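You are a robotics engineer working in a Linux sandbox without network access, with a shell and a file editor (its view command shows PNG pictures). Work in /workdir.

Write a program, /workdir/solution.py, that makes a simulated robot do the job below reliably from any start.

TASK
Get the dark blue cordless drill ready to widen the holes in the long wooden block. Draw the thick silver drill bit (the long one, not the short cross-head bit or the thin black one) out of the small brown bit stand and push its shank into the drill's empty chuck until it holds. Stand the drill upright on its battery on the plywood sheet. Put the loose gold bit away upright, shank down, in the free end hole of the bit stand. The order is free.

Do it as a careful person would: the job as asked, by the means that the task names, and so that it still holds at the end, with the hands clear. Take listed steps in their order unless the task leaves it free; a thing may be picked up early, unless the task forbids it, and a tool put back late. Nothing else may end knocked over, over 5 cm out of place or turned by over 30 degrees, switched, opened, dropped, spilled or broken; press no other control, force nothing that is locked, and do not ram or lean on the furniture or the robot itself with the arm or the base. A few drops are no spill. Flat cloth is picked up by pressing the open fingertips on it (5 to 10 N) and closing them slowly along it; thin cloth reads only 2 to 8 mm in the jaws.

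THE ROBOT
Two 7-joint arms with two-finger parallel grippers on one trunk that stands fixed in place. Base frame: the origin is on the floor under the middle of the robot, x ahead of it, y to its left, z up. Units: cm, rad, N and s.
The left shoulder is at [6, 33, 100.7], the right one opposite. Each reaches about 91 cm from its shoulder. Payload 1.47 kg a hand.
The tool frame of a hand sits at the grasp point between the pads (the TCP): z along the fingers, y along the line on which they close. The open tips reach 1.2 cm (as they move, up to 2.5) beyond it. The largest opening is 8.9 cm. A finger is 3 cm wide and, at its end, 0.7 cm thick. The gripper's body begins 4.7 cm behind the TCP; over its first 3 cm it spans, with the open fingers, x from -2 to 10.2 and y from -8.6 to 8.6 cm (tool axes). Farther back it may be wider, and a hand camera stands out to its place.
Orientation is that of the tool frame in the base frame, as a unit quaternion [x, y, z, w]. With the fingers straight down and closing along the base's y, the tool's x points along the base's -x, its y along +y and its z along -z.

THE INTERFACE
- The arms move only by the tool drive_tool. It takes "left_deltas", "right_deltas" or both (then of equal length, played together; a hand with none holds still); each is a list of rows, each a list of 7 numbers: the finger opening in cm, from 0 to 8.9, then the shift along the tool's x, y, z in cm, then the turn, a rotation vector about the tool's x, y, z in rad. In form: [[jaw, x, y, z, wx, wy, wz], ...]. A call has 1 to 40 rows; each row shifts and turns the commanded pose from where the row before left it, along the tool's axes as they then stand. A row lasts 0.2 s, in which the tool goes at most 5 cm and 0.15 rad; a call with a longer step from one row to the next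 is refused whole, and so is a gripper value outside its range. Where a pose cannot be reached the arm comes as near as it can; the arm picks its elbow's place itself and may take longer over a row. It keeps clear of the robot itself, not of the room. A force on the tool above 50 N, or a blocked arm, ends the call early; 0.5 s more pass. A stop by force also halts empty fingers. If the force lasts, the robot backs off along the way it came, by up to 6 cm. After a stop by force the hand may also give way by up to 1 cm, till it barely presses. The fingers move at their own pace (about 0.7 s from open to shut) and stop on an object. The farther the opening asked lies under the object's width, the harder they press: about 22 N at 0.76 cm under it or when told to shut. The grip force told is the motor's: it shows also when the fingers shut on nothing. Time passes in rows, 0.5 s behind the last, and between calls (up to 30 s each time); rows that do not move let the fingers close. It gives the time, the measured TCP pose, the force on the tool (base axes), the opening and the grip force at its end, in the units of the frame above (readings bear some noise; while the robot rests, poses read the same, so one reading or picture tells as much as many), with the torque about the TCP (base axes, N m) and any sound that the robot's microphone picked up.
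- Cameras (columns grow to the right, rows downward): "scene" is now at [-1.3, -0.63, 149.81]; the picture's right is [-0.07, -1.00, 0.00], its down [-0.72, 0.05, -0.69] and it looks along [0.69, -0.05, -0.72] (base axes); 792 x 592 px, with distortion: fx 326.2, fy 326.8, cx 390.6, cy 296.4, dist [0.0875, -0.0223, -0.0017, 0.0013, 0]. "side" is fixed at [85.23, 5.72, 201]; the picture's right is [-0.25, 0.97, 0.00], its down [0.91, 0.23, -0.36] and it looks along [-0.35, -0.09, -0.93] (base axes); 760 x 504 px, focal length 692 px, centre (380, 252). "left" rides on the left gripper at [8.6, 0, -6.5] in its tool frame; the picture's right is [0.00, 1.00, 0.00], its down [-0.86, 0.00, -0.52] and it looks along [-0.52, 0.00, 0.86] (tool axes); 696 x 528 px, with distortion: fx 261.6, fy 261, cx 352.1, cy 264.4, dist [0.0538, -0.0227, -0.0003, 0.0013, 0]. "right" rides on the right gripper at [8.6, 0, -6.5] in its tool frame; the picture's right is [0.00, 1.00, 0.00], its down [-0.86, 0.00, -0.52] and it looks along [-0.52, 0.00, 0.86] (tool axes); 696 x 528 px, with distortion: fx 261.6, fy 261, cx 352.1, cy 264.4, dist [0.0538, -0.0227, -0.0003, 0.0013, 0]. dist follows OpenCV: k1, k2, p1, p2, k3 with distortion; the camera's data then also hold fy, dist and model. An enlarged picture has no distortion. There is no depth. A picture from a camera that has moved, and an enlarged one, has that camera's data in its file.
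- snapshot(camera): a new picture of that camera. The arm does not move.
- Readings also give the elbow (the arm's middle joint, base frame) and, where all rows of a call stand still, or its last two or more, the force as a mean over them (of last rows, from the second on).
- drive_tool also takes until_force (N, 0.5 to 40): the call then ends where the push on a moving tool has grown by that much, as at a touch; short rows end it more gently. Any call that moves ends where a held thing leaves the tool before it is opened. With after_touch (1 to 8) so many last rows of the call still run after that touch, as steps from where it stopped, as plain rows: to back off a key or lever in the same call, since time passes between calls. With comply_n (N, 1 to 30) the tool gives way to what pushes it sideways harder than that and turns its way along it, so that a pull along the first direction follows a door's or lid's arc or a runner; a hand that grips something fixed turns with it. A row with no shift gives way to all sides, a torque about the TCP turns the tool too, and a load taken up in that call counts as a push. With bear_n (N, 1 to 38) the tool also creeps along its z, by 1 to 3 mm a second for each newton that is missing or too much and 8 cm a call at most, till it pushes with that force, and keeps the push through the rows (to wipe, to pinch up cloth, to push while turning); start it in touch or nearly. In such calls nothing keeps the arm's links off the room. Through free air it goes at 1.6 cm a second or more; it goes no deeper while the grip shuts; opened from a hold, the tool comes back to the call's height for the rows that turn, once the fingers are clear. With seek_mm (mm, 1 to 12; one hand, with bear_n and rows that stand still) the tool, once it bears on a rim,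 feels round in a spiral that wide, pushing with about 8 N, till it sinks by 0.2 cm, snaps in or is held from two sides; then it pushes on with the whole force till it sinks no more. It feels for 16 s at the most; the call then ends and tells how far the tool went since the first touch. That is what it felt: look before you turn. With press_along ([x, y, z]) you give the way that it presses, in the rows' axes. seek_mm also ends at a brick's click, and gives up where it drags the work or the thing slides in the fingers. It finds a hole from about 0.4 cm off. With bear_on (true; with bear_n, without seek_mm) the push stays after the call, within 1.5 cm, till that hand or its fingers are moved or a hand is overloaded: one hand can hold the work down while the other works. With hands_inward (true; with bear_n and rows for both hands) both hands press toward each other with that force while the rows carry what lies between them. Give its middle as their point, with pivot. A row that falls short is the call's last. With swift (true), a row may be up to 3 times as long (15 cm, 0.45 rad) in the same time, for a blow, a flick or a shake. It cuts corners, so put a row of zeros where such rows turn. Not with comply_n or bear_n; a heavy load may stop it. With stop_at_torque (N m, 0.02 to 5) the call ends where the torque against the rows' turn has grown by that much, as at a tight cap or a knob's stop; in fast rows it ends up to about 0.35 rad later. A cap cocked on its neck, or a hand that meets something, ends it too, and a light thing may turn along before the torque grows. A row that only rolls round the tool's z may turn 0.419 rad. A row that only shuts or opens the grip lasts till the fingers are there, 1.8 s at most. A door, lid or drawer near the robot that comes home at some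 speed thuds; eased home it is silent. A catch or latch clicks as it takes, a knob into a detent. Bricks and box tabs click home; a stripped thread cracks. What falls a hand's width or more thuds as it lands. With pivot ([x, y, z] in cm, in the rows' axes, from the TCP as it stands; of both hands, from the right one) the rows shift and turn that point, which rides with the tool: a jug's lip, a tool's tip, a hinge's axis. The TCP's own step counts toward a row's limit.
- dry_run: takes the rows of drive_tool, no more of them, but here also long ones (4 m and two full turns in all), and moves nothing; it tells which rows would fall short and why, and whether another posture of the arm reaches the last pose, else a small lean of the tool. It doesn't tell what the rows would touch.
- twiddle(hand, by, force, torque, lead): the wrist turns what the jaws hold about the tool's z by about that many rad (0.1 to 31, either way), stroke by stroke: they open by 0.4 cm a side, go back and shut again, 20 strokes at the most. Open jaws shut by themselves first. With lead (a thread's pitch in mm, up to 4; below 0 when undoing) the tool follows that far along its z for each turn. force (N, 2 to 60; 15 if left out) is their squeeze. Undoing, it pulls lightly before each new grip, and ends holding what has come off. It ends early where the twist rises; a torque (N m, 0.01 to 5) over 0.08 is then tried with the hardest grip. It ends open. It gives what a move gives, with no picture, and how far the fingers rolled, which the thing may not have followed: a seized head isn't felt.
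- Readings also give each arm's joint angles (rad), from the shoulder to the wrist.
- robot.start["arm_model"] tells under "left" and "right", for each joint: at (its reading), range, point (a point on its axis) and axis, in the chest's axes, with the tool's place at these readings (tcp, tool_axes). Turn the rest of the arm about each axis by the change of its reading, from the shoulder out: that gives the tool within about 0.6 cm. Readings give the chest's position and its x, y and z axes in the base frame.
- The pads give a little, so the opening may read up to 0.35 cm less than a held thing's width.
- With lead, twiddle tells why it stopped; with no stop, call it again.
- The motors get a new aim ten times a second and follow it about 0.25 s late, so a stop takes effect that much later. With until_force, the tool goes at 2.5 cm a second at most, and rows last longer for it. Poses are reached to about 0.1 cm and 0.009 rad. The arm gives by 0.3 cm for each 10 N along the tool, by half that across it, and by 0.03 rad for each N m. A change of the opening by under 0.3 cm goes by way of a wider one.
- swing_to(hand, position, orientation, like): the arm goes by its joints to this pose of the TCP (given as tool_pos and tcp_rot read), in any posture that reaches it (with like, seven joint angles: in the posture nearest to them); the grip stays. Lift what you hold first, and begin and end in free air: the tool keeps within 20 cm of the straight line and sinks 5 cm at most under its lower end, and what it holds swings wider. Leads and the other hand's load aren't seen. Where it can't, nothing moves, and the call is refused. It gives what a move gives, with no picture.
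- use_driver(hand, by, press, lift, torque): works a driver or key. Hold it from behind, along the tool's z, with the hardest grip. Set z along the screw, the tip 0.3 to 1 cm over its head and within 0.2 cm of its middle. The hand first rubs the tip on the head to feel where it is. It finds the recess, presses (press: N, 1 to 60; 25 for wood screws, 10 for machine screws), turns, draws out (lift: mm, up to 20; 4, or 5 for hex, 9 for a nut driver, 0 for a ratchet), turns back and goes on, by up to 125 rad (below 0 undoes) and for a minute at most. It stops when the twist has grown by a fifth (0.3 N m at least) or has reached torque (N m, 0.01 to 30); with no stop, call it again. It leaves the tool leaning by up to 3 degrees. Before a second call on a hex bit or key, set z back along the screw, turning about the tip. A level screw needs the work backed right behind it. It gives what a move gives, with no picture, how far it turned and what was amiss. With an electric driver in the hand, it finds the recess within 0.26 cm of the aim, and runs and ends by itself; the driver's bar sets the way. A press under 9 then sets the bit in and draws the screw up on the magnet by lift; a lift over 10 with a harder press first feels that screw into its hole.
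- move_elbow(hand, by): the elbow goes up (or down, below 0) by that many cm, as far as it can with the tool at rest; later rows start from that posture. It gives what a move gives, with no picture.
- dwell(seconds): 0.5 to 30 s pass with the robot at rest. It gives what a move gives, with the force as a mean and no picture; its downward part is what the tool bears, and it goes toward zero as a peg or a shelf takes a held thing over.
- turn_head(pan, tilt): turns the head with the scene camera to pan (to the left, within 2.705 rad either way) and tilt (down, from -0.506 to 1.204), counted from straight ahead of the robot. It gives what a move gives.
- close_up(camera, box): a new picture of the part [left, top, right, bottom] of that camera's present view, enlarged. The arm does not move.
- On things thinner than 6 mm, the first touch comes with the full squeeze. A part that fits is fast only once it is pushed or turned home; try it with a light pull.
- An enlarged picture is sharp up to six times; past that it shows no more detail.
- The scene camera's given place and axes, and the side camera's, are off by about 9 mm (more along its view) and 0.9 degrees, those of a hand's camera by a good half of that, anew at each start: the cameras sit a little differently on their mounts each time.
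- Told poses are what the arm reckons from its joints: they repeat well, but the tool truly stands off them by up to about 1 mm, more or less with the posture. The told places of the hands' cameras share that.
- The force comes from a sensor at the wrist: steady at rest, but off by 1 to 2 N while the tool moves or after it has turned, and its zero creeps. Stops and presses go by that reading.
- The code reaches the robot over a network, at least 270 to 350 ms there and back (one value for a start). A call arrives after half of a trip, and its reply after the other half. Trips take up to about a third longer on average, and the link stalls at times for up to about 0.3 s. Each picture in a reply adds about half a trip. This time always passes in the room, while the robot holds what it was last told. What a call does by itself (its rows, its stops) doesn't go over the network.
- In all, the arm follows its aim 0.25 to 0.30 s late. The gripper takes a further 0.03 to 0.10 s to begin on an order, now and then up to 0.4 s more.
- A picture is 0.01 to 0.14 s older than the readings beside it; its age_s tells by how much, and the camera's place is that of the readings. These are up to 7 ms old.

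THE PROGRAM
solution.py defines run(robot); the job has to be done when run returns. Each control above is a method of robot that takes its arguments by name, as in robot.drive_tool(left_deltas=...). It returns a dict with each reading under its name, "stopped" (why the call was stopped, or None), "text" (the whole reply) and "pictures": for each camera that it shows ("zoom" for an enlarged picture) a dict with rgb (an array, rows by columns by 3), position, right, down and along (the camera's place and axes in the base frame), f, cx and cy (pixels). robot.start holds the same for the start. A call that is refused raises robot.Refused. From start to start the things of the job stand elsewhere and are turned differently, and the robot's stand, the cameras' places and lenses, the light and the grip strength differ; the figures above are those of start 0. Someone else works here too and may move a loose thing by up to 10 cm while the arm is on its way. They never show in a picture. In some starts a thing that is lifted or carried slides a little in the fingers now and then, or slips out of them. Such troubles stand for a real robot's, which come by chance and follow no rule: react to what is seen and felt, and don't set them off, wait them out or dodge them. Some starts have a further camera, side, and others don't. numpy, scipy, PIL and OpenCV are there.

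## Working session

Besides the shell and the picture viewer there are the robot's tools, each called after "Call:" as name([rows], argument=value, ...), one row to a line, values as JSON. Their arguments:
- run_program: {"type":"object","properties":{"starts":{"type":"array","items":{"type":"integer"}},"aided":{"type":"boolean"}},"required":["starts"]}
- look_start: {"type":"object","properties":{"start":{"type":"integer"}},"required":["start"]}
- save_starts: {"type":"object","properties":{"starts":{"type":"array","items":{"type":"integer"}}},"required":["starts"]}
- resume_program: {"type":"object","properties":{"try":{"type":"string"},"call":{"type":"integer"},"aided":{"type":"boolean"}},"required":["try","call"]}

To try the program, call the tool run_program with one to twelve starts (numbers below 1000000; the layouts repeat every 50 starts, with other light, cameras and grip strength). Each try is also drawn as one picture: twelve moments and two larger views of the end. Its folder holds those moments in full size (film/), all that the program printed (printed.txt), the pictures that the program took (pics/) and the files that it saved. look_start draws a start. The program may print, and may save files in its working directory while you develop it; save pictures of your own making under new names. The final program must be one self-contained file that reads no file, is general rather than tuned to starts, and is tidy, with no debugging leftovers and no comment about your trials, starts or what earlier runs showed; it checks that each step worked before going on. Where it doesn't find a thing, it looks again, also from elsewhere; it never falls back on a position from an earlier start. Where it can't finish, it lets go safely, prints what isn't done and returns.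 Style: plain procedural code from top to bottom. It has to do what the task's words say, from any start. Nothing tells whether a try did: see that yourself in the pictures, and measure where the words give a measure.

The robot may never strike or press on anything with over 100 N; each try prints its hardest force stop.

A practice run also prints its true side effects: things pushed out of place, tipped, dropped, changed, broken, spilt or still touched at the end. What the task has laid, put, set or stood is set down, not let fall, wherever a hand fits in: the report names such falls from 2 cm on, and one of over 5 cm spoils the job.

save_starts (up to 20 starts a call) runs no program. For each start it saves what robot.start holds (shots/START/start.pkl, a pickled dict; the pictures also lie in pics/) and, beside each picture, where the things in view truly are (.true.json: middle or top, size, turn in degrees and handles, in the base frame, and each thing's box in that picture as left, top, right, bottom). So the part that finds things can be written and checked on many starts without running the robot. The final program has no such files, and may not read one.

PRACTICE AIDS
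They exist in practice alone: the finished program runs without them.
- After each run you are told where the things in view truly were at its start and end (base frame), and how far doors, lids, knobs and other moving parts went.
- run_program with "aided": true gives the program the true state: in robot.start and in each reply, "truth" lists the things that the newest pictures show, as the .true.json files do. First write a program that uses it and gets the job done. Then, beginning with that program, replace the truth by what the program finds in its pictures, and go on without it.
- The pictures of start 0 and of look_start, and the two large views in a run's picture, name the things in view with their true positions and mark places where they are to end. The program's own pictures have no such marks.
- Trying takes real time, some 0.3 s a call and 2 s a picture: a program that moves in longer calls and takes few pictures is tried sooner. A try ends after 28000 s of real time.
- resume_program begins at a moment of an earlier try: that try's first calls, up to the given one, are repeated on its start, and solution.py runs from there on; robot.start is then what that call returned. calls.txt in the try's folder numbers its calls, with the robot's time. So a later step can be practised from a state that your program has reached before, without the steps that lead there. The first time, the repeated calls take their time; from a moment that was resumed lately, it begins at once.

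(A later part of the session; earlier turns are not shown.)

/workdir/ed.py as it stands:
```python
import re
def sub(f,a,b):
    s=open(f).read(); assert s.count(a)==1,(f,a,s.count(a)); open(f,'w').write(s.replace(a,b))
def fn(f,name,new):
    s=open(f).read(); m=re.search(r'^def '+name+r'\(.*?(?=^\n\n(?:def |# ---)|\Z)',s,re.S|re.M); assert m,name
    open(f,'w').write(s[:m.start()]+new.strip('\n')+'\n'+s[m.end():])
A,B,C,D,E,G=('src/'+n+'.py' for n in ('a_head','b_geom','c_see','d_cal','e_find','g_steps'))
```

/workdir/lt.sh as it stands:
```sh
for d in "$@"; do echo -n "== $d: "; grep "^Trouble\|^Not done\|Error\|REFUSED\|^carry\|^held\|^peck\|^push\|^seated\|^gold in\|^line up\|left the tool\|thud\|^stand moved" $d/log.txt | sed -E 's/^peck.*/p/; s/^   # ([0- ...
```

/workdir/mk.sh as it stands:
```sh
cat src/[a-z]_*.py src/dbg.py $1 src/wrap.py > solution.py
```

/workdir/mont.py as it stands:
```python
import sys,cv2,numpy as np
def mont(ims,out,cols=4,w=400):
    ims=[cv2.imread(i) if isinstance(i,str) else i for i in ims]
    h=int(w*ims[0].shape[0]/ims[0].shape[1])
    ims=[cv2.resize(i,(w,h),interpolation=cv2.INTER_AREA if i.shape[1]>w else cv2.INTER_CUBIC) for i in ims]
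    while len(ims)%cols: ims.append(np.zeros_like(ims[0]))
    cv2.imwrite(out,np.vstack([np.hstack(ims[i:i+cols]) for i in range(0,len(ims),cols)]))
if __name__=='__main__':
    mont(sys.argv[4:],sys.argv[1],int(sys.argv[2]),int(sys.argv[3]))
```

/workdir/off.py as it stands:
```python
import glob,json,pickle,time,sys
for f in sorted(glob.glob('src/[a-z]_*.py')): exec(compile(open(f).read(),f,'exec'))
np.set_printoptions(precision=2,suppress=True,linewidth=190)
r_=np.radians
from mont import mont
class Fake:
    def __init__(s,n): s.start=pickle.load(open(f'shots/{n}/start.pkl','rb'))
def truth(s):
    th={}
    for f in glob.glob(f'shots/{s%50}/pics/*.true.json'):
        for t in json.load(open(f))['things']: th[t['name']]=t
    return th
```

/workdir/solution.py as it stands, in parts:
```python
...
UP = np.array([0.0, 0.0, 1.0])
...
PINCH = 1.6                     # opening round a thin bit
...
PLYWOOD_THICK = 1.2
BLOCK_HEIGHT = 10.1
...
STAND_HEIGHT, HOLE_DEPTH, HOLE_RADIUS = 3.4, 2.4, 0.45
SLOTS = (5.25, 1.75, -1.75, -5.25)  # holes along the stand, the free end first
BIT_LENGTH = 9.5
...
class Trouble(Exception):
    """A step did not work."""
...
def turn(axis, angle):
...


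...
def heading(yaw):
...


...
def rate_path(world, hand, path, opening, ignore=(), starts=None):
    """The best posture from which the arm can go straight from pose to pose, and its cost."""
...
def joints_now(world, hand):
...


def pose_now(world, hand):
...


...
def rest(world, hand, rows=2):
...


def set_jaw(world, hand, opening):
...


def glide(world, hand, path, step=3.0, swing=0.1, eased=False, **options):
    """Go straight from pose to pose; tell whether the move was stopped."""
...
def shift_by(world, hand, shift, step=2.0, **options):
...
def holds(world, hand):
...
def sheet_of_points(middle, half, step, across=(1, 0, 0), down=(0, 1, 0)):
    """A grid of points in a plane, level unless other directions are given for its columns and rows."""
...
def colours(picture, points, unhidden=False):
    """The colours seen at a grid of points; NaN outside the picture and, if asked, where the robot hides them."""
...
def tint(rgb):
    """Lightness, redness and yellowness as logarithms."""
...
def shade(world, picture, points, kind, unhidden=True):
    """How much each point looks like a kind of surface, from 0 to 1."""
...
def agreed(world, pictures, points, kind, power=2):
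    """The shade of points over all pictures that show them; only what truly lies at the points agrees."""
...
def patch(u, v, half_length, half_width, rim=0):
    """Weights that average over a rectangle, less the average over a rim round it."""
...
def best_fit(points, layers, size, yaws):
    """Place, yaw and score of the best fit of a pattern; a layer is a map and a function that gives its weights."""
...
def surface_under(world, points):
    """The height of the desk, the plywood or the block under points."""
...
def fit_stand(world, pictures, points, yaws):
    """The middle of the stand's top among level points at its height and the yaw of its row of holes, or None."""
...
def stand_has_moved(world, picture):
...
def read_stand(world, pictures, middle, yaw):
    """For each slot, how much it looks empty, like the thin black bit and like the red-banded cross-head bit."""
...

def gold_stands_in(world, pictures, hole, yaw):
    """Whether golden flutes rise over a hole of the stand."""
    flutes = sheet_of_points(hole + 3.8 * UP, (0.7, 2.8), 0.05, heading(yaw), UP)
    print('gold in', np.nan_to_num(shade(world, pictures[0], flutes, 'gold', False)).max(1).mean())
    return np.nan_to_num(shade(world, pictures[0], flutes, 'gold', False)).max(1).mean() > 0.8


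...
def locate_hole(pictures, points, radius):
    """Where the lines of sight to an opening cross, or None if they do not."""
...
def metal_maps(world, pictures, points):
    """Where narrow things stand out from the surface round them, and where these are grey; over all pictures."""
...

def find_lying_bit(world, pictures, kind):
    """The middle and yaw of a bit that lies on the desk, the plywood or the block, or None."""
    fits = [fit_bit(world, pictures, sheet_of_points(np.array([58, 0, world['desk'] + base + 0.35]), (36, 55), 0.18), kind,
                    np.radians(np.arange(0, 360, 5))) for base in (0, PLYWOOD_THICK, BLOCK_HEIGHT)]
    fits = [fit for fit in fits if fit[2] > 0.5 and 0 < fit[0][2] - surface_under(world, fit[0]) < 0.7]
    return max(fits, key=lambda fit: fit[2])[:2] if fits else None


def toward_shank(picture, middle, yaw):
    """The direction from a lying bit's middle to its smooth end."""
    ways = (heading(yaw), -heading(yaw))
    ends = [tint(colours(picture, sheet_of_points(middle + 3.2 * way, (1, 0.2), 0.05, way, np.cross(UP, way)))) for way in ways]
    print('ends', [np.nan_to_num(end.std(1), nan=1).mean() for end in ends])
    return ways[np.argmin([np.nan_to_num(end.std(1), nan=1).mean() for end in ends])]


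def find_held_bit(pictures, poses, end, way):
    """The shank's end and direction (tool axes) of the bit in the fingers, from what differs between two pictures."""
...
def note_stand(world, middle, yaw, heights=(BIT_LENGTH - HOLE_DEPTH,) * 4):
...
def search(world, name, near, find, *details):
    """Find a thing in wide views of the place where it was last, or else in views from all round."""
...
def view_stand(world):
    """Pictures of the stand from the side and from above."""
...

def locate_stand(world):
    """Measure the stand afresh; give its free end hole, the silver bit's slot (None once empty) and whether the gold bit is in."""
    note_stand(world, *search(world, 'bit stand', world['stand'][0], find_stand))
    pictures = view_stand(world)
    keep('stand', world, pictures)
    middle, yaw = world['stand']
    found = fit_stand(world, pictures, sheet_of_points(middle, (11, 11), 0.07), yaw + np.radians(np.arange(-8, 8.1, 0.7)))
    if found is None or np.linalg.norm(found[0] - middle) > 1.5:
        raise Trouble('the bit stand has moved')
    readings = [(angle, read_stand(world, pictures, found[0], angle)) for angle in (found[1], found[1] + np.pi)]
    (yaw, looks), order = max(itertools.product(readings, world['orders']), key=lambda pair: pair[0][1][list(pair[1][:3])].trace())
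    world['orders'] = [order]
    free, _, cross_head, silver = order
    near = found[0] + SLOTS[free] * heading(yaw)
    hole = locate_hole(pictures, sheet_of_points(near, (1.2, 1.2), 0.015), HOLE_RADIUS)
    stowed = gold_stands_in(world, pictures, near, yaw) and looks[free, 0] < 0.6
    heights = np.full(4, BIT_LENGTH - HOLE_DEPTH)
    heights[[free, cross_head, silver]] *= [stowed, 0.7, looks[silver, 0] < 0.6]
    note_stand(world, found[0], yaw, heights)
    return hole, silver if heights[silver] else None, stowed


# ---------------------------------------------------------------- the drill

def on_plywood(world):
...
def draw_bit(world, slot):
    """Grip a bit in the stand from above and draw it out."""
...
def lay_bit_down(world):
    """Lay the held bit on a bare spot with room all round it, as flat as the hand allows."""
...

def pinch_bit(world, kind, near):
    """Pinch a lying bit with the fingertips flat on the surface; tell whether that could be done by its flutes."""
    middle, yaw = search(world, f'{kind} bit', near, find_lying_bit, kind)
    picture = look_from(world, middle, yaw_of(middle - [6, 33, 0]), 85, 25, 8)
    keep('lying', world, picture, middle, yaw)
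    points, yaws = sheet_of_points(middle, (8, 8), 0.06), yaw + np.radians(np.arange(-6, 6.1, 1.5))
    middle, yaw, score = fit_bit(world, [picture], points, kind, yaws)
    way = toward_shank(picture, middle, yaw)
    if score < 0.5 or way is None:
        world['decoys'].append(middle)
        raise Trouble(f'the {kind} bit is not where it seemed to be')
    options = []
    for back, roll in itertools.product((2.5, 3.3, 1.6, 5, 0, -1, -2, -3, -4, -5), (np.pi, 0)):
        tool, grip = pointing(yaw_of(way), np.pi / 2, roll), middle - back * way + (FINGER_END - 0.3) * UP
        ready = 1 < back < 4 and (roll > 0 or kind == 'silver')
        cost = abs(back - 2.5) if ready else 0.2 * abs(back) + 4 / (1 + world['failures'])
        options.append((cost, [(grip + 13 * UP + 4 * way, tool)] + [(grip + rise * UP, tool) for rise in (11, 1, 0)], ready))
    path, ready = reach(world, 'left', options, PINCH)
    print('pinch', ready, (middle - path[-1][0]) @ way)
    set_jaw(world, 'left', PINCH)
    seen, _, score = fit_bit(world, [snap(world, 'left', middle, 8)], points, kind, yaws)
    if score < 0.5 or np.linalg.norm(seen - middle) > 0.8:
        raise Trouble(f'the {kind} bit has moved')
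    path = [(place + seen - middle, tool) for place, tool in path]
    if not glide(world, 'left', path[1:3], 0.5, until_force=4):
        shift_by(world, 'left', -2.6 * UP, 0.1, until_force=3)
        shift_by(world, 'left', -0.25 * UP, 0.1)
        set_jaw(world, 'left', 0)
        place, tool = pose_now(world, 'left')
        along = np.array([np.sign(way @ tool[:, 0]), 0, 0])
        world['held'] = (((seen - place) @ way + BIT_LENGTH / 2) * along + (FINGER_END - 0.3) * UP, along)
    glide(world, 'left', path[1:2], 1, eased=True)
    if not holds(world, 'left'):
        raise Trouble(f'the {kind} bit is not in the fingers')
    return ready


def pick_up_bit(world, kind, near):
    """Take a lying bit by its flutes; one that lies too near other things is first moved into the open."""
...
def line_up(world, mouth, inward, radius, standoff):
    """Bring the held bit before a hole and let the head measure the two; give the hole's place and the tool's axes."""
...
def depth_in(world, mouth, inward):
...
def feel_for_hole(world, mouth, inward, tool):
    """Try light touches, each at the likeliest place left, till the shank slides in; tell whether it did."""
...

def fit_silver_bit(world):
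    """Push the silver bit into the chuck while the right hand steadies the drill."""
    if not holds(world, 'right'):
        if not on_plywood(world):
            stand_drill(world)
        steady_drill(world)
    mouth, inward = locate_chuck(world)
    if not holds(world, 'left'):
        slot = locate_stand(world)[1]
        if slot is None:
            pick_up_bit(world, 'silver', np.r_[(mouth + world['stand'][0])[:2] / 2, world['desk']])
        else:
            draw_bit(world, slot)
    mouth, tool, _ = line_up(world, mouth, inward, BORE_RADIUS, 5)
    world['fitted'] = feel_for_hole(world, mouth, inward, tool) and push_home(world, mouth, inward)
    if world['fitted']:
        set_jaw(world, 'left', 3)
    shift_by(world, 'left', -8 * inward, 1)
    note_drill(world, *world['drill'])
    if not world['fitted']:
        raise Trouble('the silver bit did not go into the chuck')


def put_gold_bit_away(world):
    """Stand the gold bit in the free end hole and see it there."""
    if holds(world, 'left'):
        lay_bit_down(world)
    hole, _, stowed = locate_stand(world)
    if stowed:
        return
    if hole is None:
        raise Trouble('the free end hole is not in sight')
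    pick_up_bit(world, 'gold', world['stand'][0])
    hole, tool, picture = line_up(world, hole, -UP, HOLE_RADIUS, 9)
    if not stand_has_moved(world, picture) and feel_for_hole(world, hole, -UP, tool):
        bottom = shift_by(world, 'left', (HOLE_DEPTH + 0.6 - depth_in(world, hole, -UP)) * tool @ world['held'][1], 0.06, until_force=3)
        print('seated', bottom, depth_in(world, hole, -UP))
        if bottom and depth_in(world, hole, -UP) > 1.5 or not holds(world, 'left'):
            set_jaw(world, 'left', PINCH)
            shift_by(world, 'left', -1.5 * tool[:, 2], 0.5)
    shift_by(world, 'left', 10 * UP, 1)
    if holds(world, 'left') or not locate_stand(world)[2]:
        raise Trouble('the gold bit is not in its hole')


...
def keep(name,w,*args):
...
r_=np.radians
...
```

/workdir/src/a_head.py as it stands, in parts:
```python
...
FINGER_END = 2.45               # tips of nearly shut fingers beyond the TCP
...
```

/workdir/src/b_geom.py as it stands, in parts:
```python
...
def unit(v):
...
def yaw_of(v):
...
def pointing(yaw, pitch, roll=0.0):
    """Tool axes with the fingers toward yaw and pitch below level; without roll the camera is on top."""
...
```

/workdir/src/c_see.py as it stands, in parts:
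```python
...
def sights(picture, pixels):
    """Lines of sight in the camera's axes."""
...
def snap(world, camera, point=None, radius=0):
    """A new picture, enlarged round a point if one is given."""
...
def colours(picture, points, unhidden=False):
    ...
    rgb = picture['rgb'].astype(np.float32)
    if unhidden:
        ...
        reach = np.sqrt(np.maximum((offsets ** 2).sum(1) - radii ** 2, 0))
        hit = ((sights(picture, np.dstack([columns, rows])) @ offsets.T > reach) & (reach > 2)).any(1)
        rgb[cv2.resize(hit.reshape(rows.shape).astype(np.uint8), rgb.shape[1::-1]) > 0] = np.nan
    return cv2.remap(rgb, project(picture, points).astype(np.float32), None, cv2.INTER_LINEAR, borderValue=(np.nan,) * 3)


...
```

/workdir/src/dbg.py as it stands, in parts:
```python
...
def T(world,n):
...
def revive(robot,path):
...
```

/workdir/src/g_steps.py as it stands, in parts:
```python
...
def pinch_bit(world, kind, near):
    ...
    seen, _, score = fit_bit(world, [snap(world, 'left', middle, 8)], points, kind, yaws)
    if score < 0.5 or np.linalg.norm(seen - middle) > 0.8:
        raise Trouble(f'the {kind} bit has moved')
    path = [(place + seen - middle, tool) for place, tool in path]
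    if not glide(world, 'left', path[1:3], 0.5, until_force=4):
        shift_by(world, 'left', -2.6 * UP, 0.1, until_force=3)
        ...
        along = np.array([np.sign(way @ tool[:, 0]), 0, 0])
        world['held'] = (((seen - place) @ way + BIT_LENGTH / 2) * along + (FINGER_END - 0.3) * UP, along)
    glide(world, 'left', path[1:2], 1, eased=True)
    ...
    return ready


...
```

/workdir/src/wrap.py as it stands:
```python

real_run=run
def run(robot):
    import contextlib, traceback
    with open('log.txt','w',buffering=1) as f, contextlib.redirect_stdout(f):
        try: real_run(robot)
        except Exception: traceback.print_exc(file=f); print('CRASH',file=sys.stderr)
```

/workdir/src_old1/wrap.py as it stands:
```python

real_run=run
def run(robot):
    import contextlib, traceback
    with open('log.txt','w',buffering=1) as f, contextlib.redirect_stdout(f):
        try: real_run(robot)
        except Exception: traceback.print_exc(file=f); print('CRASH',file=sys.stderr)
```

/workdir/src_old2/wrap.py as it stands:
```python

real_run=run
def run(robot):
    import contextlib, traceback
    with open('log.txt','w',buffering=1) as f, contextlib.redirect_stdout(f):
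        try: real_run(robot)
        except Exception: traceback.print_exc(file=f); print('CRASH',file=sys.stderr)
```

View /workdir/pics/tips.png

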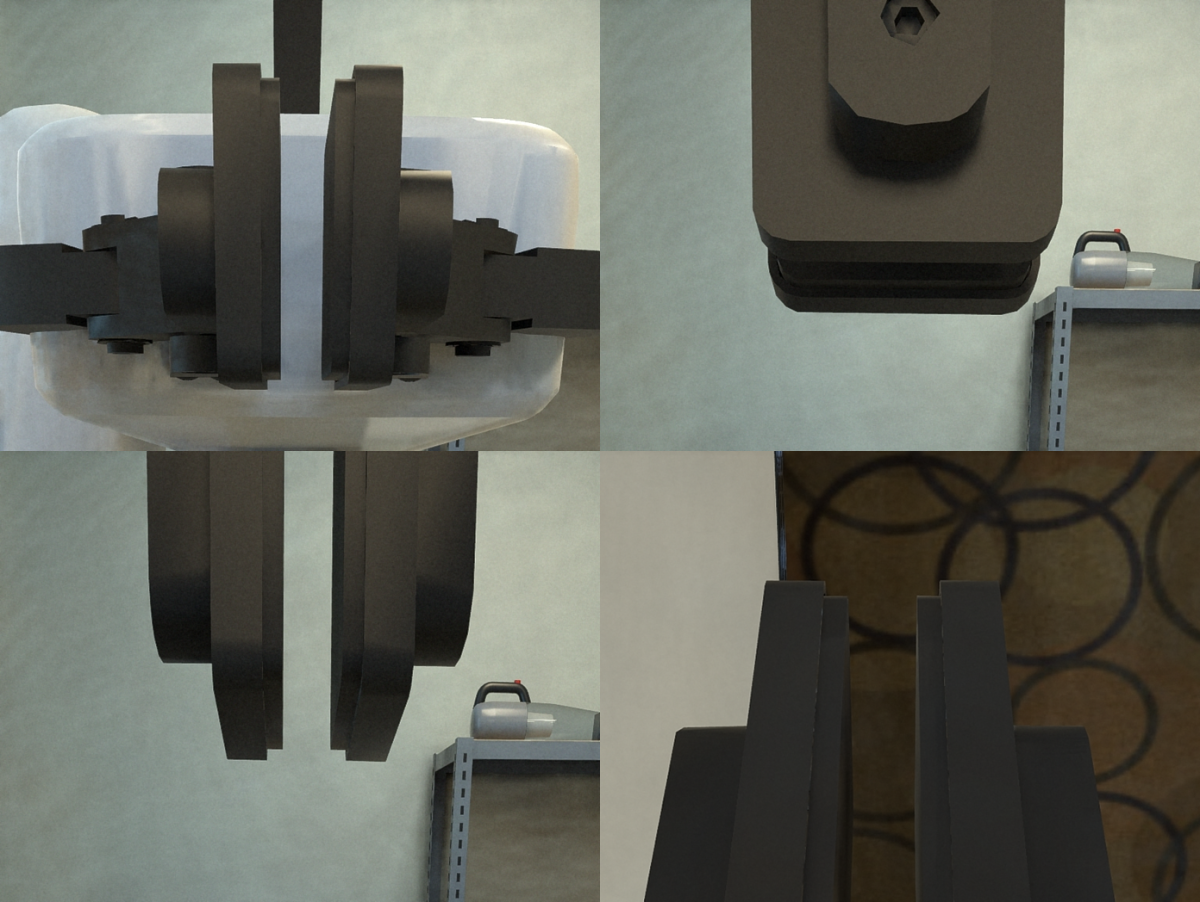

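```bash
cd /workdir && cat > e2.py <<'EOF'
exec(open('ed.py').read())
fn(E,'fit_bit','''
def fit_bit(world, pictures, points, kind, yaws, possible=True):
    """The middle of a level gold or silver bit among the possible points at its height, its yaw and a score."""
    odd, grey = metal_maps(world, pictures, points) * possible
    whole = lambda u, v: patch(u, v, 4.7, 0.3) - patch(u, abs(v) - 1, 4.7, 0.25) / 2 - patch(abs(u) - 5.6, v, 0.5, 0.3) / 2
    layers = [(grey, whole)]
    if kind == 'gold':
        gold = agreed(world, pictures, points, 'gold', 1) * possible
        layers = [(odd / 2, whole), (gold / 2, lambda u, v: patch(u + 1.5, v, 3.2, 0.3, 0.6))]
    found = best_fit(points, layers, 6.5, yaws)
    print('bit', found[0], np.degrees(found[1]), found[2])
    return found
''')
fn(E,'find_lying_bit','''
def find_lying_bit(world, pictures, kind):
    """The middle and yaw of a bit that lies on the desk, the plywood or the block, or None."""
    fits = []
    for base in (0, PLYWOOD_THICK, BLOCK_HEIGHT):
        points = sheet_of_points(np.array([58, 0, world['desk'] + base + 0.35]), (36, 55), 0.18)
        possible = abs(points[..., 2] - surface_under(world, points)) < 0.6
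        for decoy in world['decoys']:
            possible &= np.linalg.norm(points - decoy, axis=-1) > 3
        fits.append(fit_bit(world, pictures, points, kind, np.radians(np.arange(0, 360, 5)), possible))
    middle, yaw, score = max(fits, key=lambda fit: fit[2])
    if score > 0.45:
        return middle, yaw
    world['decoys'] = []
    return None
''')
fn(E,'toward_shank','''
def toward_shank(picture, middle, yaw):
    """The direction from a lying bit's middle to its smooth end, or None if neither end shows flutes."""
    ways = (heading(yaw), -heading(yaw))
    ends = [tint(colours(picture, sheet_of_points(middle + 3.2 * way, (1, 0.2), 0.05, way, np.cross(UP, way)))) for way in ways]
    ripples = [np.nan_to_num(end.std(1), nan=1).mean() for end in ends]
    print('ends', np.array(ripples))
    return ways[np.argmin(ripples)] if max(ripples) > 0.05 else None
''')
fn(G,'locate_stand','''
def locate_stand(world):
    """Measure the stand afresh; for the gold and the silver bit give their slot, its opening and whether they stand in it."""
    note_stand(world, *search(world, 'bit stand', world['stand'][0], find_stand))
    pictures = view_stand(world)
    keep('stand', world, pictures)
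    middle, yaw = world['stand']
    found = fit_stand(world, pictures, sheet_of_points(middle, (11, 11), 0.07), yaw + np.radians(np.arange(-8, 8.1, 0.7)))
    if found is None or np.linalg.norm(found[0] - middle) > 1.5:
        raise Trouble('the bit stand has moved')
    readings = [(angle, read_stand(world, pictures, found[0], angle)) for angle in (found[1], found[1] + np.pi)]
    (yaw, looks), order = max(itertools.product(readings, world['orders']), key=lambda pair: pair[0][1][list(pair[1][:3])].trace())
    world['orders'] = [order]
    heights = np.full(4, BIT_LENGTH - HOLE_DEPTH)
    heights[order[2]] *= 0.7
    slots = {}
    for kind, slot in (('gold', order[0]), ('silver', order[3])):
        near = found[0] + SLOTS[slot] * heading(yaw)
        filled = looks[slot, 0] < 0.6 and (kind == 'silver' or gold_stands_in(world, pictures[0], near, yaw))
        slots[kind] = (slot, locate_hole(pictures, sheet_of_points(near, (1.2, 1.2), 0.015), HOLE_RADIUS), filled)
        heights[slot] *= filled
    note_stand(world, found[0], yaw, heights)
    return slots
''')
fn(E,'gold_stands_in','''
def gold_stands_in(world, picture, hole, yaw):
    """Whether golden flutes rise over a hole of the stand."""
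    flutes = sheet_of_points(hole + 3.8 * UP, (0.7, 2.8), 0.05, heading(yaw), UP)
    print('gold in', np.nan_to_num(shade(world, picture, flutes, 'gold', False)).max(1).mean())
    return np.nan_to_num(shade(world, picture, flutes, 'gold', False)).max(1).mean() > 0.8
''')
sub(G,"ready = 1 < back < 4 and (roll > 0 or kind == 'silver')","ready = 1 < back < 4 and roll > 0")
sub(G,"""    glide(world, 'left', path[1:2], 1, eased=True)
    if not holds(world, 'left'):
        raise Trouble(f'the {kind} bit is not in the fingers')""","""    lift_bit(world, (np.pi / 2, 1.0, 0) if ready and holds(world, 'left') else (0,))
    if not holds(world, 'left'):
        raise Trouble(f'the {kind} bit is not in the fingers')""")
sub(G,"def pinch_bit(",'''def lift_bit(world, tilts):
    """Raise the hand, tilting it on the way as far as the arm can go so that the pinched bit hangs shank down."""
    place, tool = pose_now(world, 'left')
    lifts = []
    for tilt, swivel, rise in itertools.product(tilts, (0, 0.8, -0.8), (2, 7)):
        last = (place + (rise + 5 + 7 * tilt) * UP, turn(UP, swivel) @ tool @ turn([0, 1, 0], tilt))
        path = [(place, tool), (place + rise * UP, tool), last]
        cost = rate_path(world, 'left', path, world['read']['left_opening'], starts=joints_now(world, 'left')[None])[1]
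        lifts.append((cost - 15 * tilt + 0.3 * rise + 5 * abs(swivel), path[1:]))
    print('lift', np.array([lift[0] for lift in lifts]).round())
    if glide(world, 'left', min(lifts, key=lambda lift: lift[0])[1], 1.5, 0.12):
        rest(world, 'left')


def pinch_bit(''')
sub(G,"""        slot = locate_stand(world)[1]
        if slot is None:
            pick_up_bit(world, 'silver', np.r_[(mouth + world['stand'][0])[:2] / 2, world['desk']])
        else:
            draw_bit(world, slot)
""","""        draw_bit(world, stow_bit(world, 'silver', np.r_[(mouth + world['stand'][0])[:2] / 2, world['desk']]))
""")
sub(G,"def fit_silver_bit(",'''def stow_bit(world, kind, near):
    """See to it that a bit stands shank down in its slot of the stand, picking it up if it lies about; give the slot."""
    slot, hole, filled = locate_stand(world)[kind]
    if filled:
        return slot
    if hole is None:
        raise Trouble(f'the hole for the {kind} bit is not in sight')
    if not holds(world, 'left'):
        pick_up_bit(world, kind, near)
    hole, tool, picture = line_up(world, hole, -UP, HOLE_RADIUS, 9)
    if not stand_has_moved(world, picture) and feel_for_hole(world, hole, -UP, tool):
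        bottom = shift_by(world, 'left', (HOLE_DEPTH + 0.6 - depth_in(world, hole, -UP)) * tool @ world['held'][1], 0.06, until_force=3)
        print('seated', bottom, depth_in(world, hole, -UP))
        if bottom and depth_in(world, hole, -UP) > 1.3:
            set_jaw(world, 'left', PINCH)
            shift_by(world, 'left', -1.5 * tool[:, 2], 0.5)
    shift_by(world, 'left', 10 * UP, 1)
    if holds(world, 'left') and (kind == 'silver' or world['failures'] % 2):
        lay_bit_down(world)
    if holds(world, 'left') or not locate_stand(world)[kind][2]:
        raise Trouble(f'the {kind} bit is not in its hole')
    return slot


def fit_silver_bit(''')
fn(G,'put_gold_bit_away','''
def put_gold_bit_away(world):
    stow_bit(world, 'gold', world['stand'][0])
''')
sub(G,"tries=8","tries=12")
EOF
python3 e2.py && sed -i 's/grep "^Trouble/grep "^pinch\\|^lift\\|^Trouble/' lt.sh && sh mk.sh && python3 -m pyflakes solution.py 2>/dev/null | head
```

```text
(no output)
```

Call:
run_program(starts=[27,15,24], aided=true)

```text
start 27: the program ran to its end; ended at 650 s after 313 calls; force stops 0; side effects: none; picture: runs/028_start27/film.png
truly, at the start (base frame, cm): drill chuck middle [65.0, 26.0, 106.2], turned to -0.0 degrees (shut 0.0, open 360.0); cordless angle drill middle [65.0, 28.1, 94.4], turned -90.0 degrees; plywood sheet top [62.0, -27.0, 76.2], turned 90.0 degrees; gold drill bit middle [54.8, 15.0, 75.3], turned 90.0 degrees; first bit stand hole top [55.5, 10.3, 76.0], turned -179.0 degrees
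truly, at the end (base frame, cm): drill chuck middle [53.3, -25.3, 107.4], turned to 1.3 degrees (shut 0.0, open 360.0); cordless angle drill middle [54.8, -26.7, 95.6], turned 138.0 degrees; plywood sheet top [62.0, -27.0, 76.2], turned 90.0 degrees; gold drill bit middle [55.4, 10.2, 80.7], turned 13.0 degrees; first bit stand hole top [55.5, 10.3, 76.0], turned -179.0 degrees; thick silver drill bit middle [50.1, -22.4, 107.4], turned -132.0 degrees; drill direction switch middle [55.1, -27.6, 97.4], slid to 0.5 (shut -0.5, open 0.5); drill trigger middle [54.5, -26.4, 94.1], slid to -0.0 (shut 0.0, open 0.7)
truly, parts that move: drill chuck turns from 0 (shut) to 360 (open) degrees: -0 at the start, -0 to 1.3 on the way, 1.3 at the end; drill direction switch slides from -5 (shut) to 5 (open) mm: 5 at the start, 5 to 5 on the way, 5 at the end; drill trigger slides from 0 (shut) to 7 (open) mm: -0 at the start, -0 to -0 on the way, -0 at the end; sleep key slides from 0 (shut) to 2 (open) mm: -0 at the start, -0 to -0 on the way, -0 at the end; mute key slides from 0 (shut) to 2 (open) mm: -0 at the start, -0 to -0 on the way, -0 at the end; escape key slides from 0 (shut) to 4 (open) mm: -0 at the start, -0 to -0 on the way, -0 at the end; zoom key slides from 0 (shut) to 2 (open) mm: -0 at the start, -0 to -0 on the way, -0 at the end; sliding clamp jaw slides from 0 (shut) to 135 (open) mm: 41.7 at the start, 41.7 to 41.7 on the way, 41.7 at the end

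start 15: the program ran to its end; ended at 1182 s after 622 calls; force stops 0; side effects: none; picture: runs/028_start15/film.png
truly, at the start (base frame, cm): drill chuck middle [70.0, 26.1, 106.2], turned to -0.0 degrees (shut 0.0, open 360.0); cordless angle drill middle [70.0, 28.1, 94.4], turned -90.0 degrees; plywood sheet top [67.0, -27.0, 76.2], turned 90.0 degrees; gold drill bit middle [59.7, 15.0, 75.3], turned 90.0 degrees; first bit stand hole top [61.4, 9.8, 76.0], turned 158.0 degrees
truly, at the end (base frame, cm): drill chuck middle [54.0, -24.1, 107.4], turned to -1.4 degrees (shut 0.0, open 360.0); cordless angle drill middle [55.4, -25.5, 95.6], turned 135.0 degrees; plywood sheet top [67.0, -27.0, 76.2], turned 90.0 degrees; gold drill bit middle [61.4, 9.9, 80.7], turned 158.0 degrees; first bit stand hole top [61.4, 9.8, 76.0], turned 158.0 degrees; thick silver drill bit middle [51.0, -21.0, 107.4], turned -135.0 degrees; drill direction switch middle [55.7, -26.4, 97.4], slid to 0.5 (shut -0.5, open 0.5); drill trigger middle [55.1, -25.2, 94.1], slid to -0.0 (shut 0.0, open 0.7)
truly, parts that move: drill chuck turns from 0 (shut) to 360 (open) degrees: -0 at the start, -1.4 to -0 on the way, -1.4 at the end; drill direction switch slides from -5 (shut) to 5 (open) mm: 5 at the start, 5 to 5 on the way, 5 at the end; drill trigger slides from 0 (shut) to 7 (open) mm: -0 at the start, -0 to -0 on the way, -0 at the end; sleep key slides from 0 (shut) to 2 (open) mm: -0 at the start, -0 to -0 on the way, -0 at the end; mute key slides from 0 (shut) to 2 (open) mm: -0 at the start, -0 to -0 on the way, -0 at the end; zoom key slides from 0 (shut) to 2 (open) mm: -0 at the start, -0 to -0 on the way, -0 at the end; escape key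 slides from 0 (shut) to 4 (open) mm: -0 at the start, -0 to -0 on the way, -0 at the end; sliding clamp jaw slides from 0 (shut) to 135 (open) mm: 41.7 at the start, 41.7 to 41.7 on the way, 41.7 at the end

start 24: the program ran to its end; ended at 540 s after 251 calls; force stops 0; side effects: none; picture: runs/028_start24/film.png
truly, at the start (base frame, cm): drill chuck middle [60.0, 31.0, 106.2], turned to -0.0 degrees (shut 0.0, open 360.0); cordless angle drill middle [60.0, 33.1, 94.4], turned -90.0 degrees; plywood sheet top [57.0, -22.0, 76.2], turned 90.0 degrees; gold drill bit middle [49.8, 20.0, 75.3], turned 90.0 degrees; first bit stand hole top [48.9, 14.8, 76.0], turned 166.0 degrees; wooden block middle [50.6, -4.2, 80.6], turned 90.0 degrees
truly, at the end (base frame, cm): drill chuck middle [54.2, -19.9, 107.4], turned to -0.2 degrees (shut 0.0, open 360.0); cordless angle drill middle [55.8, -21.2, 95.6], turned 140.0 degrees; plywood sheet top [57.0, -22.0, 76.2], turned 90.0 degrees; gold drill bit middle [48.9, 14.8, 80.7], turned 23.0 degrees; first bit stand hole top [48.9, 14.8, 76.0], turned 166.0 degrees; thick silver drill bit middle [50.9, -17.1, 107.4], turned -130.0 degrees; drill direction switch middle [56.1, -22.1, 97.4], slid to 0.5 (shut -0.5, open 0.5)
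truly, parts that move: drill chuck turns from 0 (shut) to 360 (open) degrees: -0 at the start, -0.2 to -0 on the way, -0.2 at the end; drill direction switch slides from -5 (shut) to 5 (open) mm: 5 at the start, 5 to 5 on the way, 5 at the end; drill trigger slides from 0 (shut) to 7 (open) mm: -0 at the start, -0 to -0 on the way, -0 at the end; sleep key slides from 0 (shut) to 2 (open) mm: -0 at the start, -0 to -0 on the way, -0 at the end; mute key slides from 0 (shut) to 2 (open) mm: -0 at the start, -0 to -0 on the way, -0 at the end; escape key slides from 0 (shut) to 4 (open) mm: -0 at the start, -0 to -0 on the way, -0 at the end; quieter key slides from 0 (shut) to 2 (open) mm: -0 at the start, -0 to -0 on the way, -0 at the end; zoom key slides from 0 (shut) to 2 (open) mm: -0 at the start, -0 to -0 on the way, -0 at the end
```

```bash
cd /workdir && sh lt.sh runs/028*
```

```text
== runs/028_start15: carry 95 [ 57. -26. 106.18];stand moved? 0.09 0.20;stand moved? 0.11 0.48;REF;REF;line up 0 [ 0.75 -0.66 -0. ] -0.62;held bit hidden;p;p;p;p;push 14 2.70 True;pinch False -2.0;Trouble in putting the gold bit away: the gold bit has moved;pinch False -2.0;Trouble in putting the gold bit away: the gold bit has moved;pinch False -2.0;Trouble in putting the gold bit away: the gold bit has moved;pinch False -2.0;Trouble in putting the gold bit away: the gold bit has moved;pinch False -2.0;Trouble in putting the gold bit away: the gold bit has moved;pinch False -2.0;Trouble in putting the gold bit away: the gold bit has moved;pinch False -2.0;Trouble in putting the gold bit away: the gold bit has moved;pinch False -2.0;Trouble in putting the gold bit away: the gold bit has moved;pinch False -2.0;Trouble in putting the gold bit away: the gold bit has moved;pinch False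 -2.0;lift [ 1. 2. 5. 6. 117. 120.];485 play<glide<lift_bit<pinch_bit thud;Trouble in putting the gold bit away: the gold bit is not in the fingers;pinch False -1.00;lift [1. 2. 5. 6. 5. 6.];pinch True 2.49;lift [-23. -21. -19. -17. 241. 286. -14. -13. -10. -9. -6. 99. 1. 2. 5. 6. 5. 7.];549 play<glide<lift_bit<pinch_bit left the tool;Trouble in putting the gold bit away: the gold bit is not in the fingers;pinch True 2.49;lift [-23. -21. -19. -17. 278. 97. -14. -13. -10. -9. -7. 103. 1. 2. 5. 6. 5. 7.];line up 0 [ 0. -1. 0.] -0.65;held [-7.27 0. 2.07] 180.0 0.94;stand moved? 0.08 0.0;p;seated True 2.24;gold in 1.0;
== runs/028_start24: carry 95 [ 57. -21. 106.31];stand moved? 0.12 0.19;stand moved? 0.10 0.50;REF;REF;line up 0 [ 0.77 -0.63 0. ] -0.62;held bit hidden;p;push 14 2.50 True;pinch False -5.0;lift [1. 2. 5. 6. 5. 6.];pinch True 2.5;lift [102. 89. -17. -17. -14. -12. 102. 91. -9. -9. -8. -8. 1. 2. 5. 6. 5. 6.];REF;line up 0 [ 0. -1. 0.] -0.56;held [-7.22 0. 2.03] 180.0 0.97;stand moved? 0.12 0.0;p;seated True 2.25;gold in 1.0;
== runs/028_start27: carry 95 [ 57. -26. 106.15];stand moved? 0.11 0.17;stand moved? 0.12 0.48;line up 0 [ 0.76 -0.65 0. ] -0.60;held bit hidden;p;p;p;p;p;p;p;p;p;p;push 14 2.76 True;pinch False -5.0;lift [1. 2. 5. 6. 5. 6.];198 play<glide<lift_bit<pinch_bit left the tool;Trouble in putting the gold bit away: the gold bit is not in the fingers;pinch False -5.0;lift [1. 2. 5. 6. 5. 6.];239 travel<reach<lay_bit_down<pick_up_bit thud;240 travel<reach<lay_bit_down<pick_up_bit left the tool;Trouble in putting the gold bit away: the left arm was stopped on its way;pinch True 2.50;lift [-23. -21. -16. -16. -18. -17. -14. -12. -10. -8. -10. -8. 1. 3. 5. 7. 5. 7.];line up 0 [-0.17 -0.98 0. ] -0.60;held [-7.22 0. 2.18] 179.0 0.93;stand moved? 0.12 0.0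;p;seated True 2.30;gold in 1.0;
```

```bash
cd /workdir && grep -n "jaw<pinch_bit" runs/028_start24/log.txt | cut -c1-150; ls runs/028_start24/*.pkl | tr '\n' ' '; grep "^bit" runs/028_start15/log.txt | sed -n 1,10p; cat > t9.py <<'E'
exec(open('off.py').read())
for f in sorted(glob.glob('runs/028*/*held.pkl'))+sorted(glob.glob('runs/022_start21/*held.pkl')):
    w,a=pickle.load(open(f,'rb')); p=a[0][-1]; P,R=a[1][-1]; e=P+R@w['held'][0]
    s=unit(e-p['place']); o=p['balls'][:,:3]-p['place']; al=o@s
    d=np.linalg.norm(o-al[:,None]*s,axis=1)-p['balls'][:,3]; fr=al<np.linalg.norm(e-p['place'])
    print(f,d.argmin(),d.min().round(1),p['balls'][d.argmin(),3],'front',d[fr].min().round(1),p['balls'][fr][d[fr].argmin(),3])
E
python3 t9.py
```

```text
247:   # 179 play<rest<set_jaw<pinch_bit l t 368.0 [40.66, 20.11, 90.64] F [-0.5, 0.7, -2.4] op 1.6 0.1 q [ 0.3 -0.3  0.1  2.5  0.   0.9  0.3]  {'_mea
253:   # 184 play<rest<set_jaw<pinch_bit l t 382.4 [44.63, 19.9, 77.53] F [0.2, 0.0, 4.6] op 0.68 27.2 q [ 0.2  0.2  0.1  2.5 -0.   0.5  0.4]  {'_mean
280:   # 204 play<rest<set_jaw<pinch_bit l t 433.4 [44.56, 28.87, 90.62] F [-0.1, -0.2, 0.1] op 1.6 0.0 q [ 0.2 -0.2 -0.1  2.4 -0.   0.9  0.1]  {'_mea
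286:   # 209 play<rest<set_jaw<pinch_bit l t 447.8 [48.61, 28.8, 77.52] F [0.2, 0.6, 4.1] op 0.55 28.1 q [ 0.2  0.2 -0.1  2.4  0.   0.5  0.1]  {'_mean
runs/028_start24/k01_chuck.pkl runs/028_start24/k02_stand.pkl runs/028_start24/k03_held.pkl runs/028_start24/k04_stand.pkl runs/028_start24/k05_lying.pkl runs/028_start24/k06_lying.pkl runs/028_start24/k07_held.pkl runs/028_start24/k08_stand.pkl bit [59.62 14.94 75.33] 180.0 0.8103558
bit [ 61.6  -31.86  76.53] 265.0 0.4226578
bit [ 55.3  -13.5   85.43] 0.0 0.39541966
bit [59.62 14.82 75.33] 180.0 0.84973294
bit [58.24 14.82 75.33] 181.5 0.6080692
bit [59.62 14.94 75.33] 180.0 0.79728293
bit [ 61.6  -31.86  76.53] 265.0 0.41447216
bit [ 55.3  -13.5   85.43] 0.0 0.3656644
bit [59.62 14.82 75.33] 180.0 0.8560914
bit [58.3  14.82 75.33] 181.5 0.6063621
runs/028_start15/k03_held.pkl 54 0.7 0.45 front 2.9 0.45
runs/028_start15/k29_held.pkl 0 3.6 0.45 front 3.6 0.45
runs/028_start24/k03_held.pkl 51 0.7 0.45 front 2.8 0.45
runs/028_start24/k07_held.pkl 0 3.1 0.45 front 3.1 0.45
runs/028_start27/k03_held.pkl 54 0.5 0.45 front 2.7 0.45
runs/028_start27/k10_held.pkl 0 3.4 0.45 front 3.4 0.45
runs/022_start21/k03_held.pkl 54 0.4 0.45 front 2.8 0.45
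runs/022_start21/k06_held.pkl 34 -4.4 8.0 front -4.4 8.0
```

```bash
cd /workdir && cat > e3.py <<'EOF'
exec(open('ed.py').read())
sub(C,"""        hit = ((sights(picture, np.dstack([columns, rows])) @ offsets.T > reach) & (reach > 2)).any(1)
""","""        in_front = (reach > 2) & (reach < np.linalg.norm(points - picture['place'], axis=-1).max())
        hit = ((sights(picture, np.dstack([columns, rows])) @ offsets.T > reach) & in_front).any(1)
""")
sub(G,"""    if score < 0.5 or np.linalg.norm(seen - middle) > 0.8:
        raise Trouble(f'the {kind} bit has moved')
    path = [(place + seen - middle, tool) for place, tool in path]
""","""    aside = seen - middle - (seen - middle) @ way * way
    if score < 0.3 or np.linalg.norm(aside) > 0.6:
        raise Trouble(f'the {kind} bit has moved')
    path = [(place + aside, tool) for place, tool in path]
""")
sub(G,"(((seen - place) @ way +","(((middle - place) @ way +")
EOF
python3 e3.py; cat > x10.py <<'E'
def trial(w,press,jaw=0.0,back=2.5):
    snap(w,'left'); rest(w,'left',1)
    t=T(w,'gold'); m=np.array(t['centre']); way=heading(r_(t['yaw']+90))
    if way@w['way']<0: way=-way
    w['way']=way
    tool=pointing(yaw_of(way),np.pi/2,np.pi)
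    g=m-back*way-FINGER_END*tool[:,2]-0.3*UP
    set_jaw(w,'left',PINCH)
    glide(w,'left',[(g+3*UP,tool),(g+0.6*UP,tool)],1)
    shift_by(w,'left',-2*UP,0.1,until_force=3)
    shift_by(w,'left',-press*UP,0.1)
    t0=w['read']['t']; op=set_jaw(w,'left',jaw); gf=[w['read']['left_finger_force']]; dt=w['read']['t']-t0
    ops=[op]
    for k in range(2):
        glide(w,'left',[(g+4*UP,tool),(g+4*UP+[8,0,0],tool),(g+4*UP,tool),(g+1*UP,tool)],1.5); ops.append(w['read']['left_opening']); gf.append(w['read']['left_finger_force'])
    print('TRIAL',press,jaw,back,'dt %.1f'%dt,ops,gf,'depth %.2f'%(pose_now(w,'left')[0][2]-T(w,'gold')['centre'][2]),T(w,'gold')['tilt'])
    glide(w,'left',[(g+0.1*UP,tool)],0.5); set_jaw(w,'left',PINCH); shift_by(w,'left',4*UP,2)
def run(robot):
    w,a=revive(robot,'028_start24/k06_lying.pkl'); w['way']=heading(r_(180))
    for args in [(0.25,),(0.25,0.3),(0.25,0,-2),(0.25,0,0.5)]*4: trial(w,*args)
E
sh mk.sh x10.py
```

```text
(no output)
```

Call:
resume_program(try="028_start24", call=204, aided=true)

```text
start 24: the program ran to its end; ended at 829 s after 195 calls; force stops 0; side effects: none; picture: runs/029_start24/film.png
truly, at the start (base frame, cm): drill chuck middle [60.0, 31.0, 106.2], turned to -0.0 degrees (shut 0.0, open 360.0); cordless angle drill middle [60.0, 33.1, 94.4], turned -90.0 degrees; plywood sheet top [57.0, -22.0, 76.2], turned 90.0 degrees; gold drill bit middle [49.8, 20.0, 75.3], turned 90.0 degrees; first bit stand hole top [48.9, 14.8, 76.0], turned 166.0 degrees; wooden block middle [50.6, -4.2, 80.6], turned 90.0 degrees
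truly, at the end (base frame, cm): drill chuck middle [54.2, -19.9, 107.4], turned to -0.3 degrees (shut 0.0, open 360.0); cordless angle drill middle [55.8, -21.2, 95.6], turned 140.0 degrees; plywood sheet top [57.0, -22.0, 76.2], turned 90.0 degrees; gold drill bit middle [45.7, 28.6, 75.3], turned 94.0 degrees; first bit stand hole top [48.9, 14.8, 76.0], turned 166.0 degrees; thin black drill bit middle [52.3, 14.0, 80.7], turned 166.0 degrees; bit stand middle [54.0, 13.6, 76.7], turned -104.0 degrees; cross-head driver bit middle [59.1, 12.3, 79.5], turned 166.0 degrees; bar clamp middle [37.4, 5.5, 68.1], turned 152.0 degrees; sliding clamp jaw middle [34.7, 6.9, 67.6], slid to 4.17 (shut 0.0, open 13.5); masking tape strip middle [76.2, 25.7, 75.0], turned 172.0 degrees; clamp pump lever middle [29.4, 9.8, 63.6], turned to -0.0 degrees (shut 0.0, open 19.0); masking tape strip middle [75.2, 15.9, 75.0], turned 170.0 degrees; wooden block middle [50.7, -4.3, 80.6], turned 90.0 degrees; masking tape strip middle [84.7, 19.6, 75.0], turned 83.0 degrees; accent key middle [79.5, 52.8, 77.2], slid to -0.0 (shut 0.0, open 0.4)
truly, parts that move: drill chuck turns from 0 (shut) to 360 (open) degrees: -0 at the start, -0.3 to -0 on the way, -0.3 at the end; drill direction switch slides from -5 (shut) to 5 (open) mm: 5 at the start, 5 to 5 on the way, 5 at the end; drill trigger slides from 0 (shut) to 7 (open) mm: -0 at the start, -0 to -0 on the way, -0 at the end; escape key slides from 0 (shut) to 4 (open) mm: -0 at the start, -0 to -0 on the way, -0 at the end; zoom key slides from 0 (shut) to 2 (open) mm: -0 at the start, -0 to -0 on the way, -0 at the end; accent key slides from 0 (shut) to 4 (open) mm: -0 at the start, -0 to -0 on the way, -0 at the end; sliding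 clamp jaw slides from 0 (shut) to 135 (open) mm: 41.7 at the start, 41.7 to 41.7 on the way, 41.7 at the end; clamp release button slides from 0 (shut) to 5 (open) mm: -0 at the start, -0 to -0 on the way, -0 at the end
```

```bash
cd /workdir && grep "^TRIAL\|Error" runs/029*/log.txt
```

```text
TRIAL 0.25 0.0 2.5 dt 1.9 [0.55, 0.55, 0.55] [26.8, 27.3, 27.8] depth 2.18 90
TRIAL 0.25 0.3 2.5 dt 1.9 [0.55, 0.55, 0.55] [26.5, 26.5, 26.9] depth 2.18 90
TRIAL 0.25 0 -2 dt 1.9 [0.65, 0.65, 0.65] [27.4, 27.8, 28.1] depth 2.20 90
TRIAL 0.25 0 0.5 dt 1.8 [0.55, 0.55, 0.55] [27.4, 27.3, 27.2] depth 2.24 90
TRIAL 0.25 0.0 2.5 dt 2.1 [0.55, 0.55, 0.55] [27.3, 27.0, 27.3] depth 2.21 91
TRIAL 0.25 0.3 2.5 dt 1.7 [0.55, 0.55, 0.55] [26.7, 26.5, 26.5] depth 2.26 90
TRIAL 0.25 0 -2 dt 1.9 [0.65, 0.65, 0.65] [27.8, 27.9, 27.6] depth 2.15 90
TRIAL 0.25 0 0.5 dt 2.2 [0.55, 0.55, 0.55] [27.4, 27.4, 27.3] depth 2.23 90
TRIAL 0.25 0.0 2.5 dt 1.9 [0.55, 0.55, 0.55] [26.9, 27.4, 26.8] depth 2.14 90
TRIAL 0.25 0.3 2.5 dt 1.9 [0.55, 0.55, 0.55] [27.5, 27.1, 27.0] depth 2.17 90
TRIAL 0.25 0 -2 dt 1.7 [0.65, 0.65, 0.65] [27.8, 27.4, 27.8] depth 2.19 90
TRIAL 0.25 0 0.5 dt 1.9 [0.55, 0.55, 0.55] [27.1, 27.4, 27.1] depth 2.24 90
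TRIAL 0.25 0.0 2.5 dt 1.9 [0.55, 0.55, 0.55] [26.7, 27.3, 27.1] depth 2.28 90
TRIAL 0.25 0.3 2.5 dt 2.2 [0.55, 0.55, 0.55] [13.2, 13.8, 13.2] depth 2.17 90
TRIAL 0.25 0 -2 dt 1.7 [0.65, 0.65, 0.65] [27.9, 27.4, 27.7] depth 2.18 90
TRIAL 0.25 0 0.5 dt 1.8 [0.55, 0.55, 0.55] [27.9, 27.4, 27.2] depth 2.10 90
```

```bash
cd /workdir && sed -i "s#028_start24/k06_lying#024_start27/k07_lying#; s/for args in .*: trial/for args in [(0.25,0,-2.5)]+[(0.25,),(0.25,0.35),(0.25,0,-2),(0.25,0,0.5)]*5: trial/" x10.py; sh mk.sh x10.py
```

```text
(no output)
```

Call:
resume_program(try="024_start27", call=351, aided=true)

```text
start 27: the program ran to its end; ended at 1210 s after 255 calls; force stops 0; side effects: none; picture: runs/030_start27/film.png
truly, at the start (base frame, cm): drill chuck middle [65.0, 26.0, 106.2], turned to -0.0 degrees (shut 0.0, open 360.0); cordless angle drill middle [65.0, 28.1, 94.4], turned -90.0 degrees; plywood sheet top [62.0, -27.0, 76.2], turned 90.0 degrees; gold drill bit middle [54.8, 15.0, 75.3], turned 90.0 degrees; first bit stand hole top [55.5, 10.3, 76.0], turned -179.0 degrees
truly, at the end (base frame, cm): drill chuck middle [55.1, -23.9, 107.4], turned to 0.1 degrees (shut 0.0, open 360.0); cordless angle drill middle [56.4, -25.5, 95.6], turned 128.0 degrees; plywood sheet top [62.0, -27.0, 76.2], turned 90.0 degrees; gold drill bit middle [73.5, 20.8, 75.3], turned 96.0 degrees; first bit stand hole top [55.5, 10.3, 76.0], turned -179.0 degrees; masking tape strip middle [81.2, 20.7, 75.0], turned 172.0 degrees; masking tape strip middle [80.2, 10.9, 75.0], turned 170.0 degrees; cross-head driver bit middle [65.9, 10.5, 79.5], turned -179.0 degrees; bit stand middle [60.7, 10.4, 76.7], turned -89.0 degrees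; masking tape strip middle [89.7, 14.6, 75.0], turned 83.0 degrees; thin black drill bit middle [59.0, 10.4, 80.7], turned -179.0 degrees; escape key middle [81.7, 47.7, 77.3], slid to -0.0 (shut 0.0, open 0.4); accent key middle [84.5, 47.8, 77.2], slid to -0.0 (shut 0.0, open 0.4); tab key middle [86.3, 48.3, 77.1], slid to -0.0 (shut 0.0, open 0.4); one key middle [84.4, 49.7, 77.2], slid to -0.0 (shut 0.0, open 0.4); two key middle [84.3, 51.6, 77.2], slid to -0.0 (shut 0.0, open 0.4)
truly, parts that move: drill chuck turns from 0 (shut) to 360 (open) degrees: -0 at the start, -0 to 0.1 on the way, 0.1 at the end; escape key slides from 0 (shut) to 4 (open) mm: -0 at the start, -0 to -0 on the way, -0 at the end; zoom key slides from 0 (shut) to 2 (open) mm: -0 at the start, -0 to -0 on the way, -0 at the end; accent key slides from 0 (shut) to 4 (open) mm: -0 at the start, -0 to -0 on the way, -0 at the end; web key slides from 0 (shut) to 2 (open) mm: -0 at the start, -0 to -0 on the way, -0 at the end; one key slides from 0 (shut) to 4 (open) mm: -0 at the start, -0 to -0 on the way, -0 at the end; tab key slides from 0 (shut) to 4 (open) mm: -0 at the start, -0 to -0 on the way, -0 at the end; sliding clamp jaw slides from 0 (shut) to 135 (open) mm: 41.7 at the start, 41.7 to 41.7 on the way, 41.7 at the end
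```

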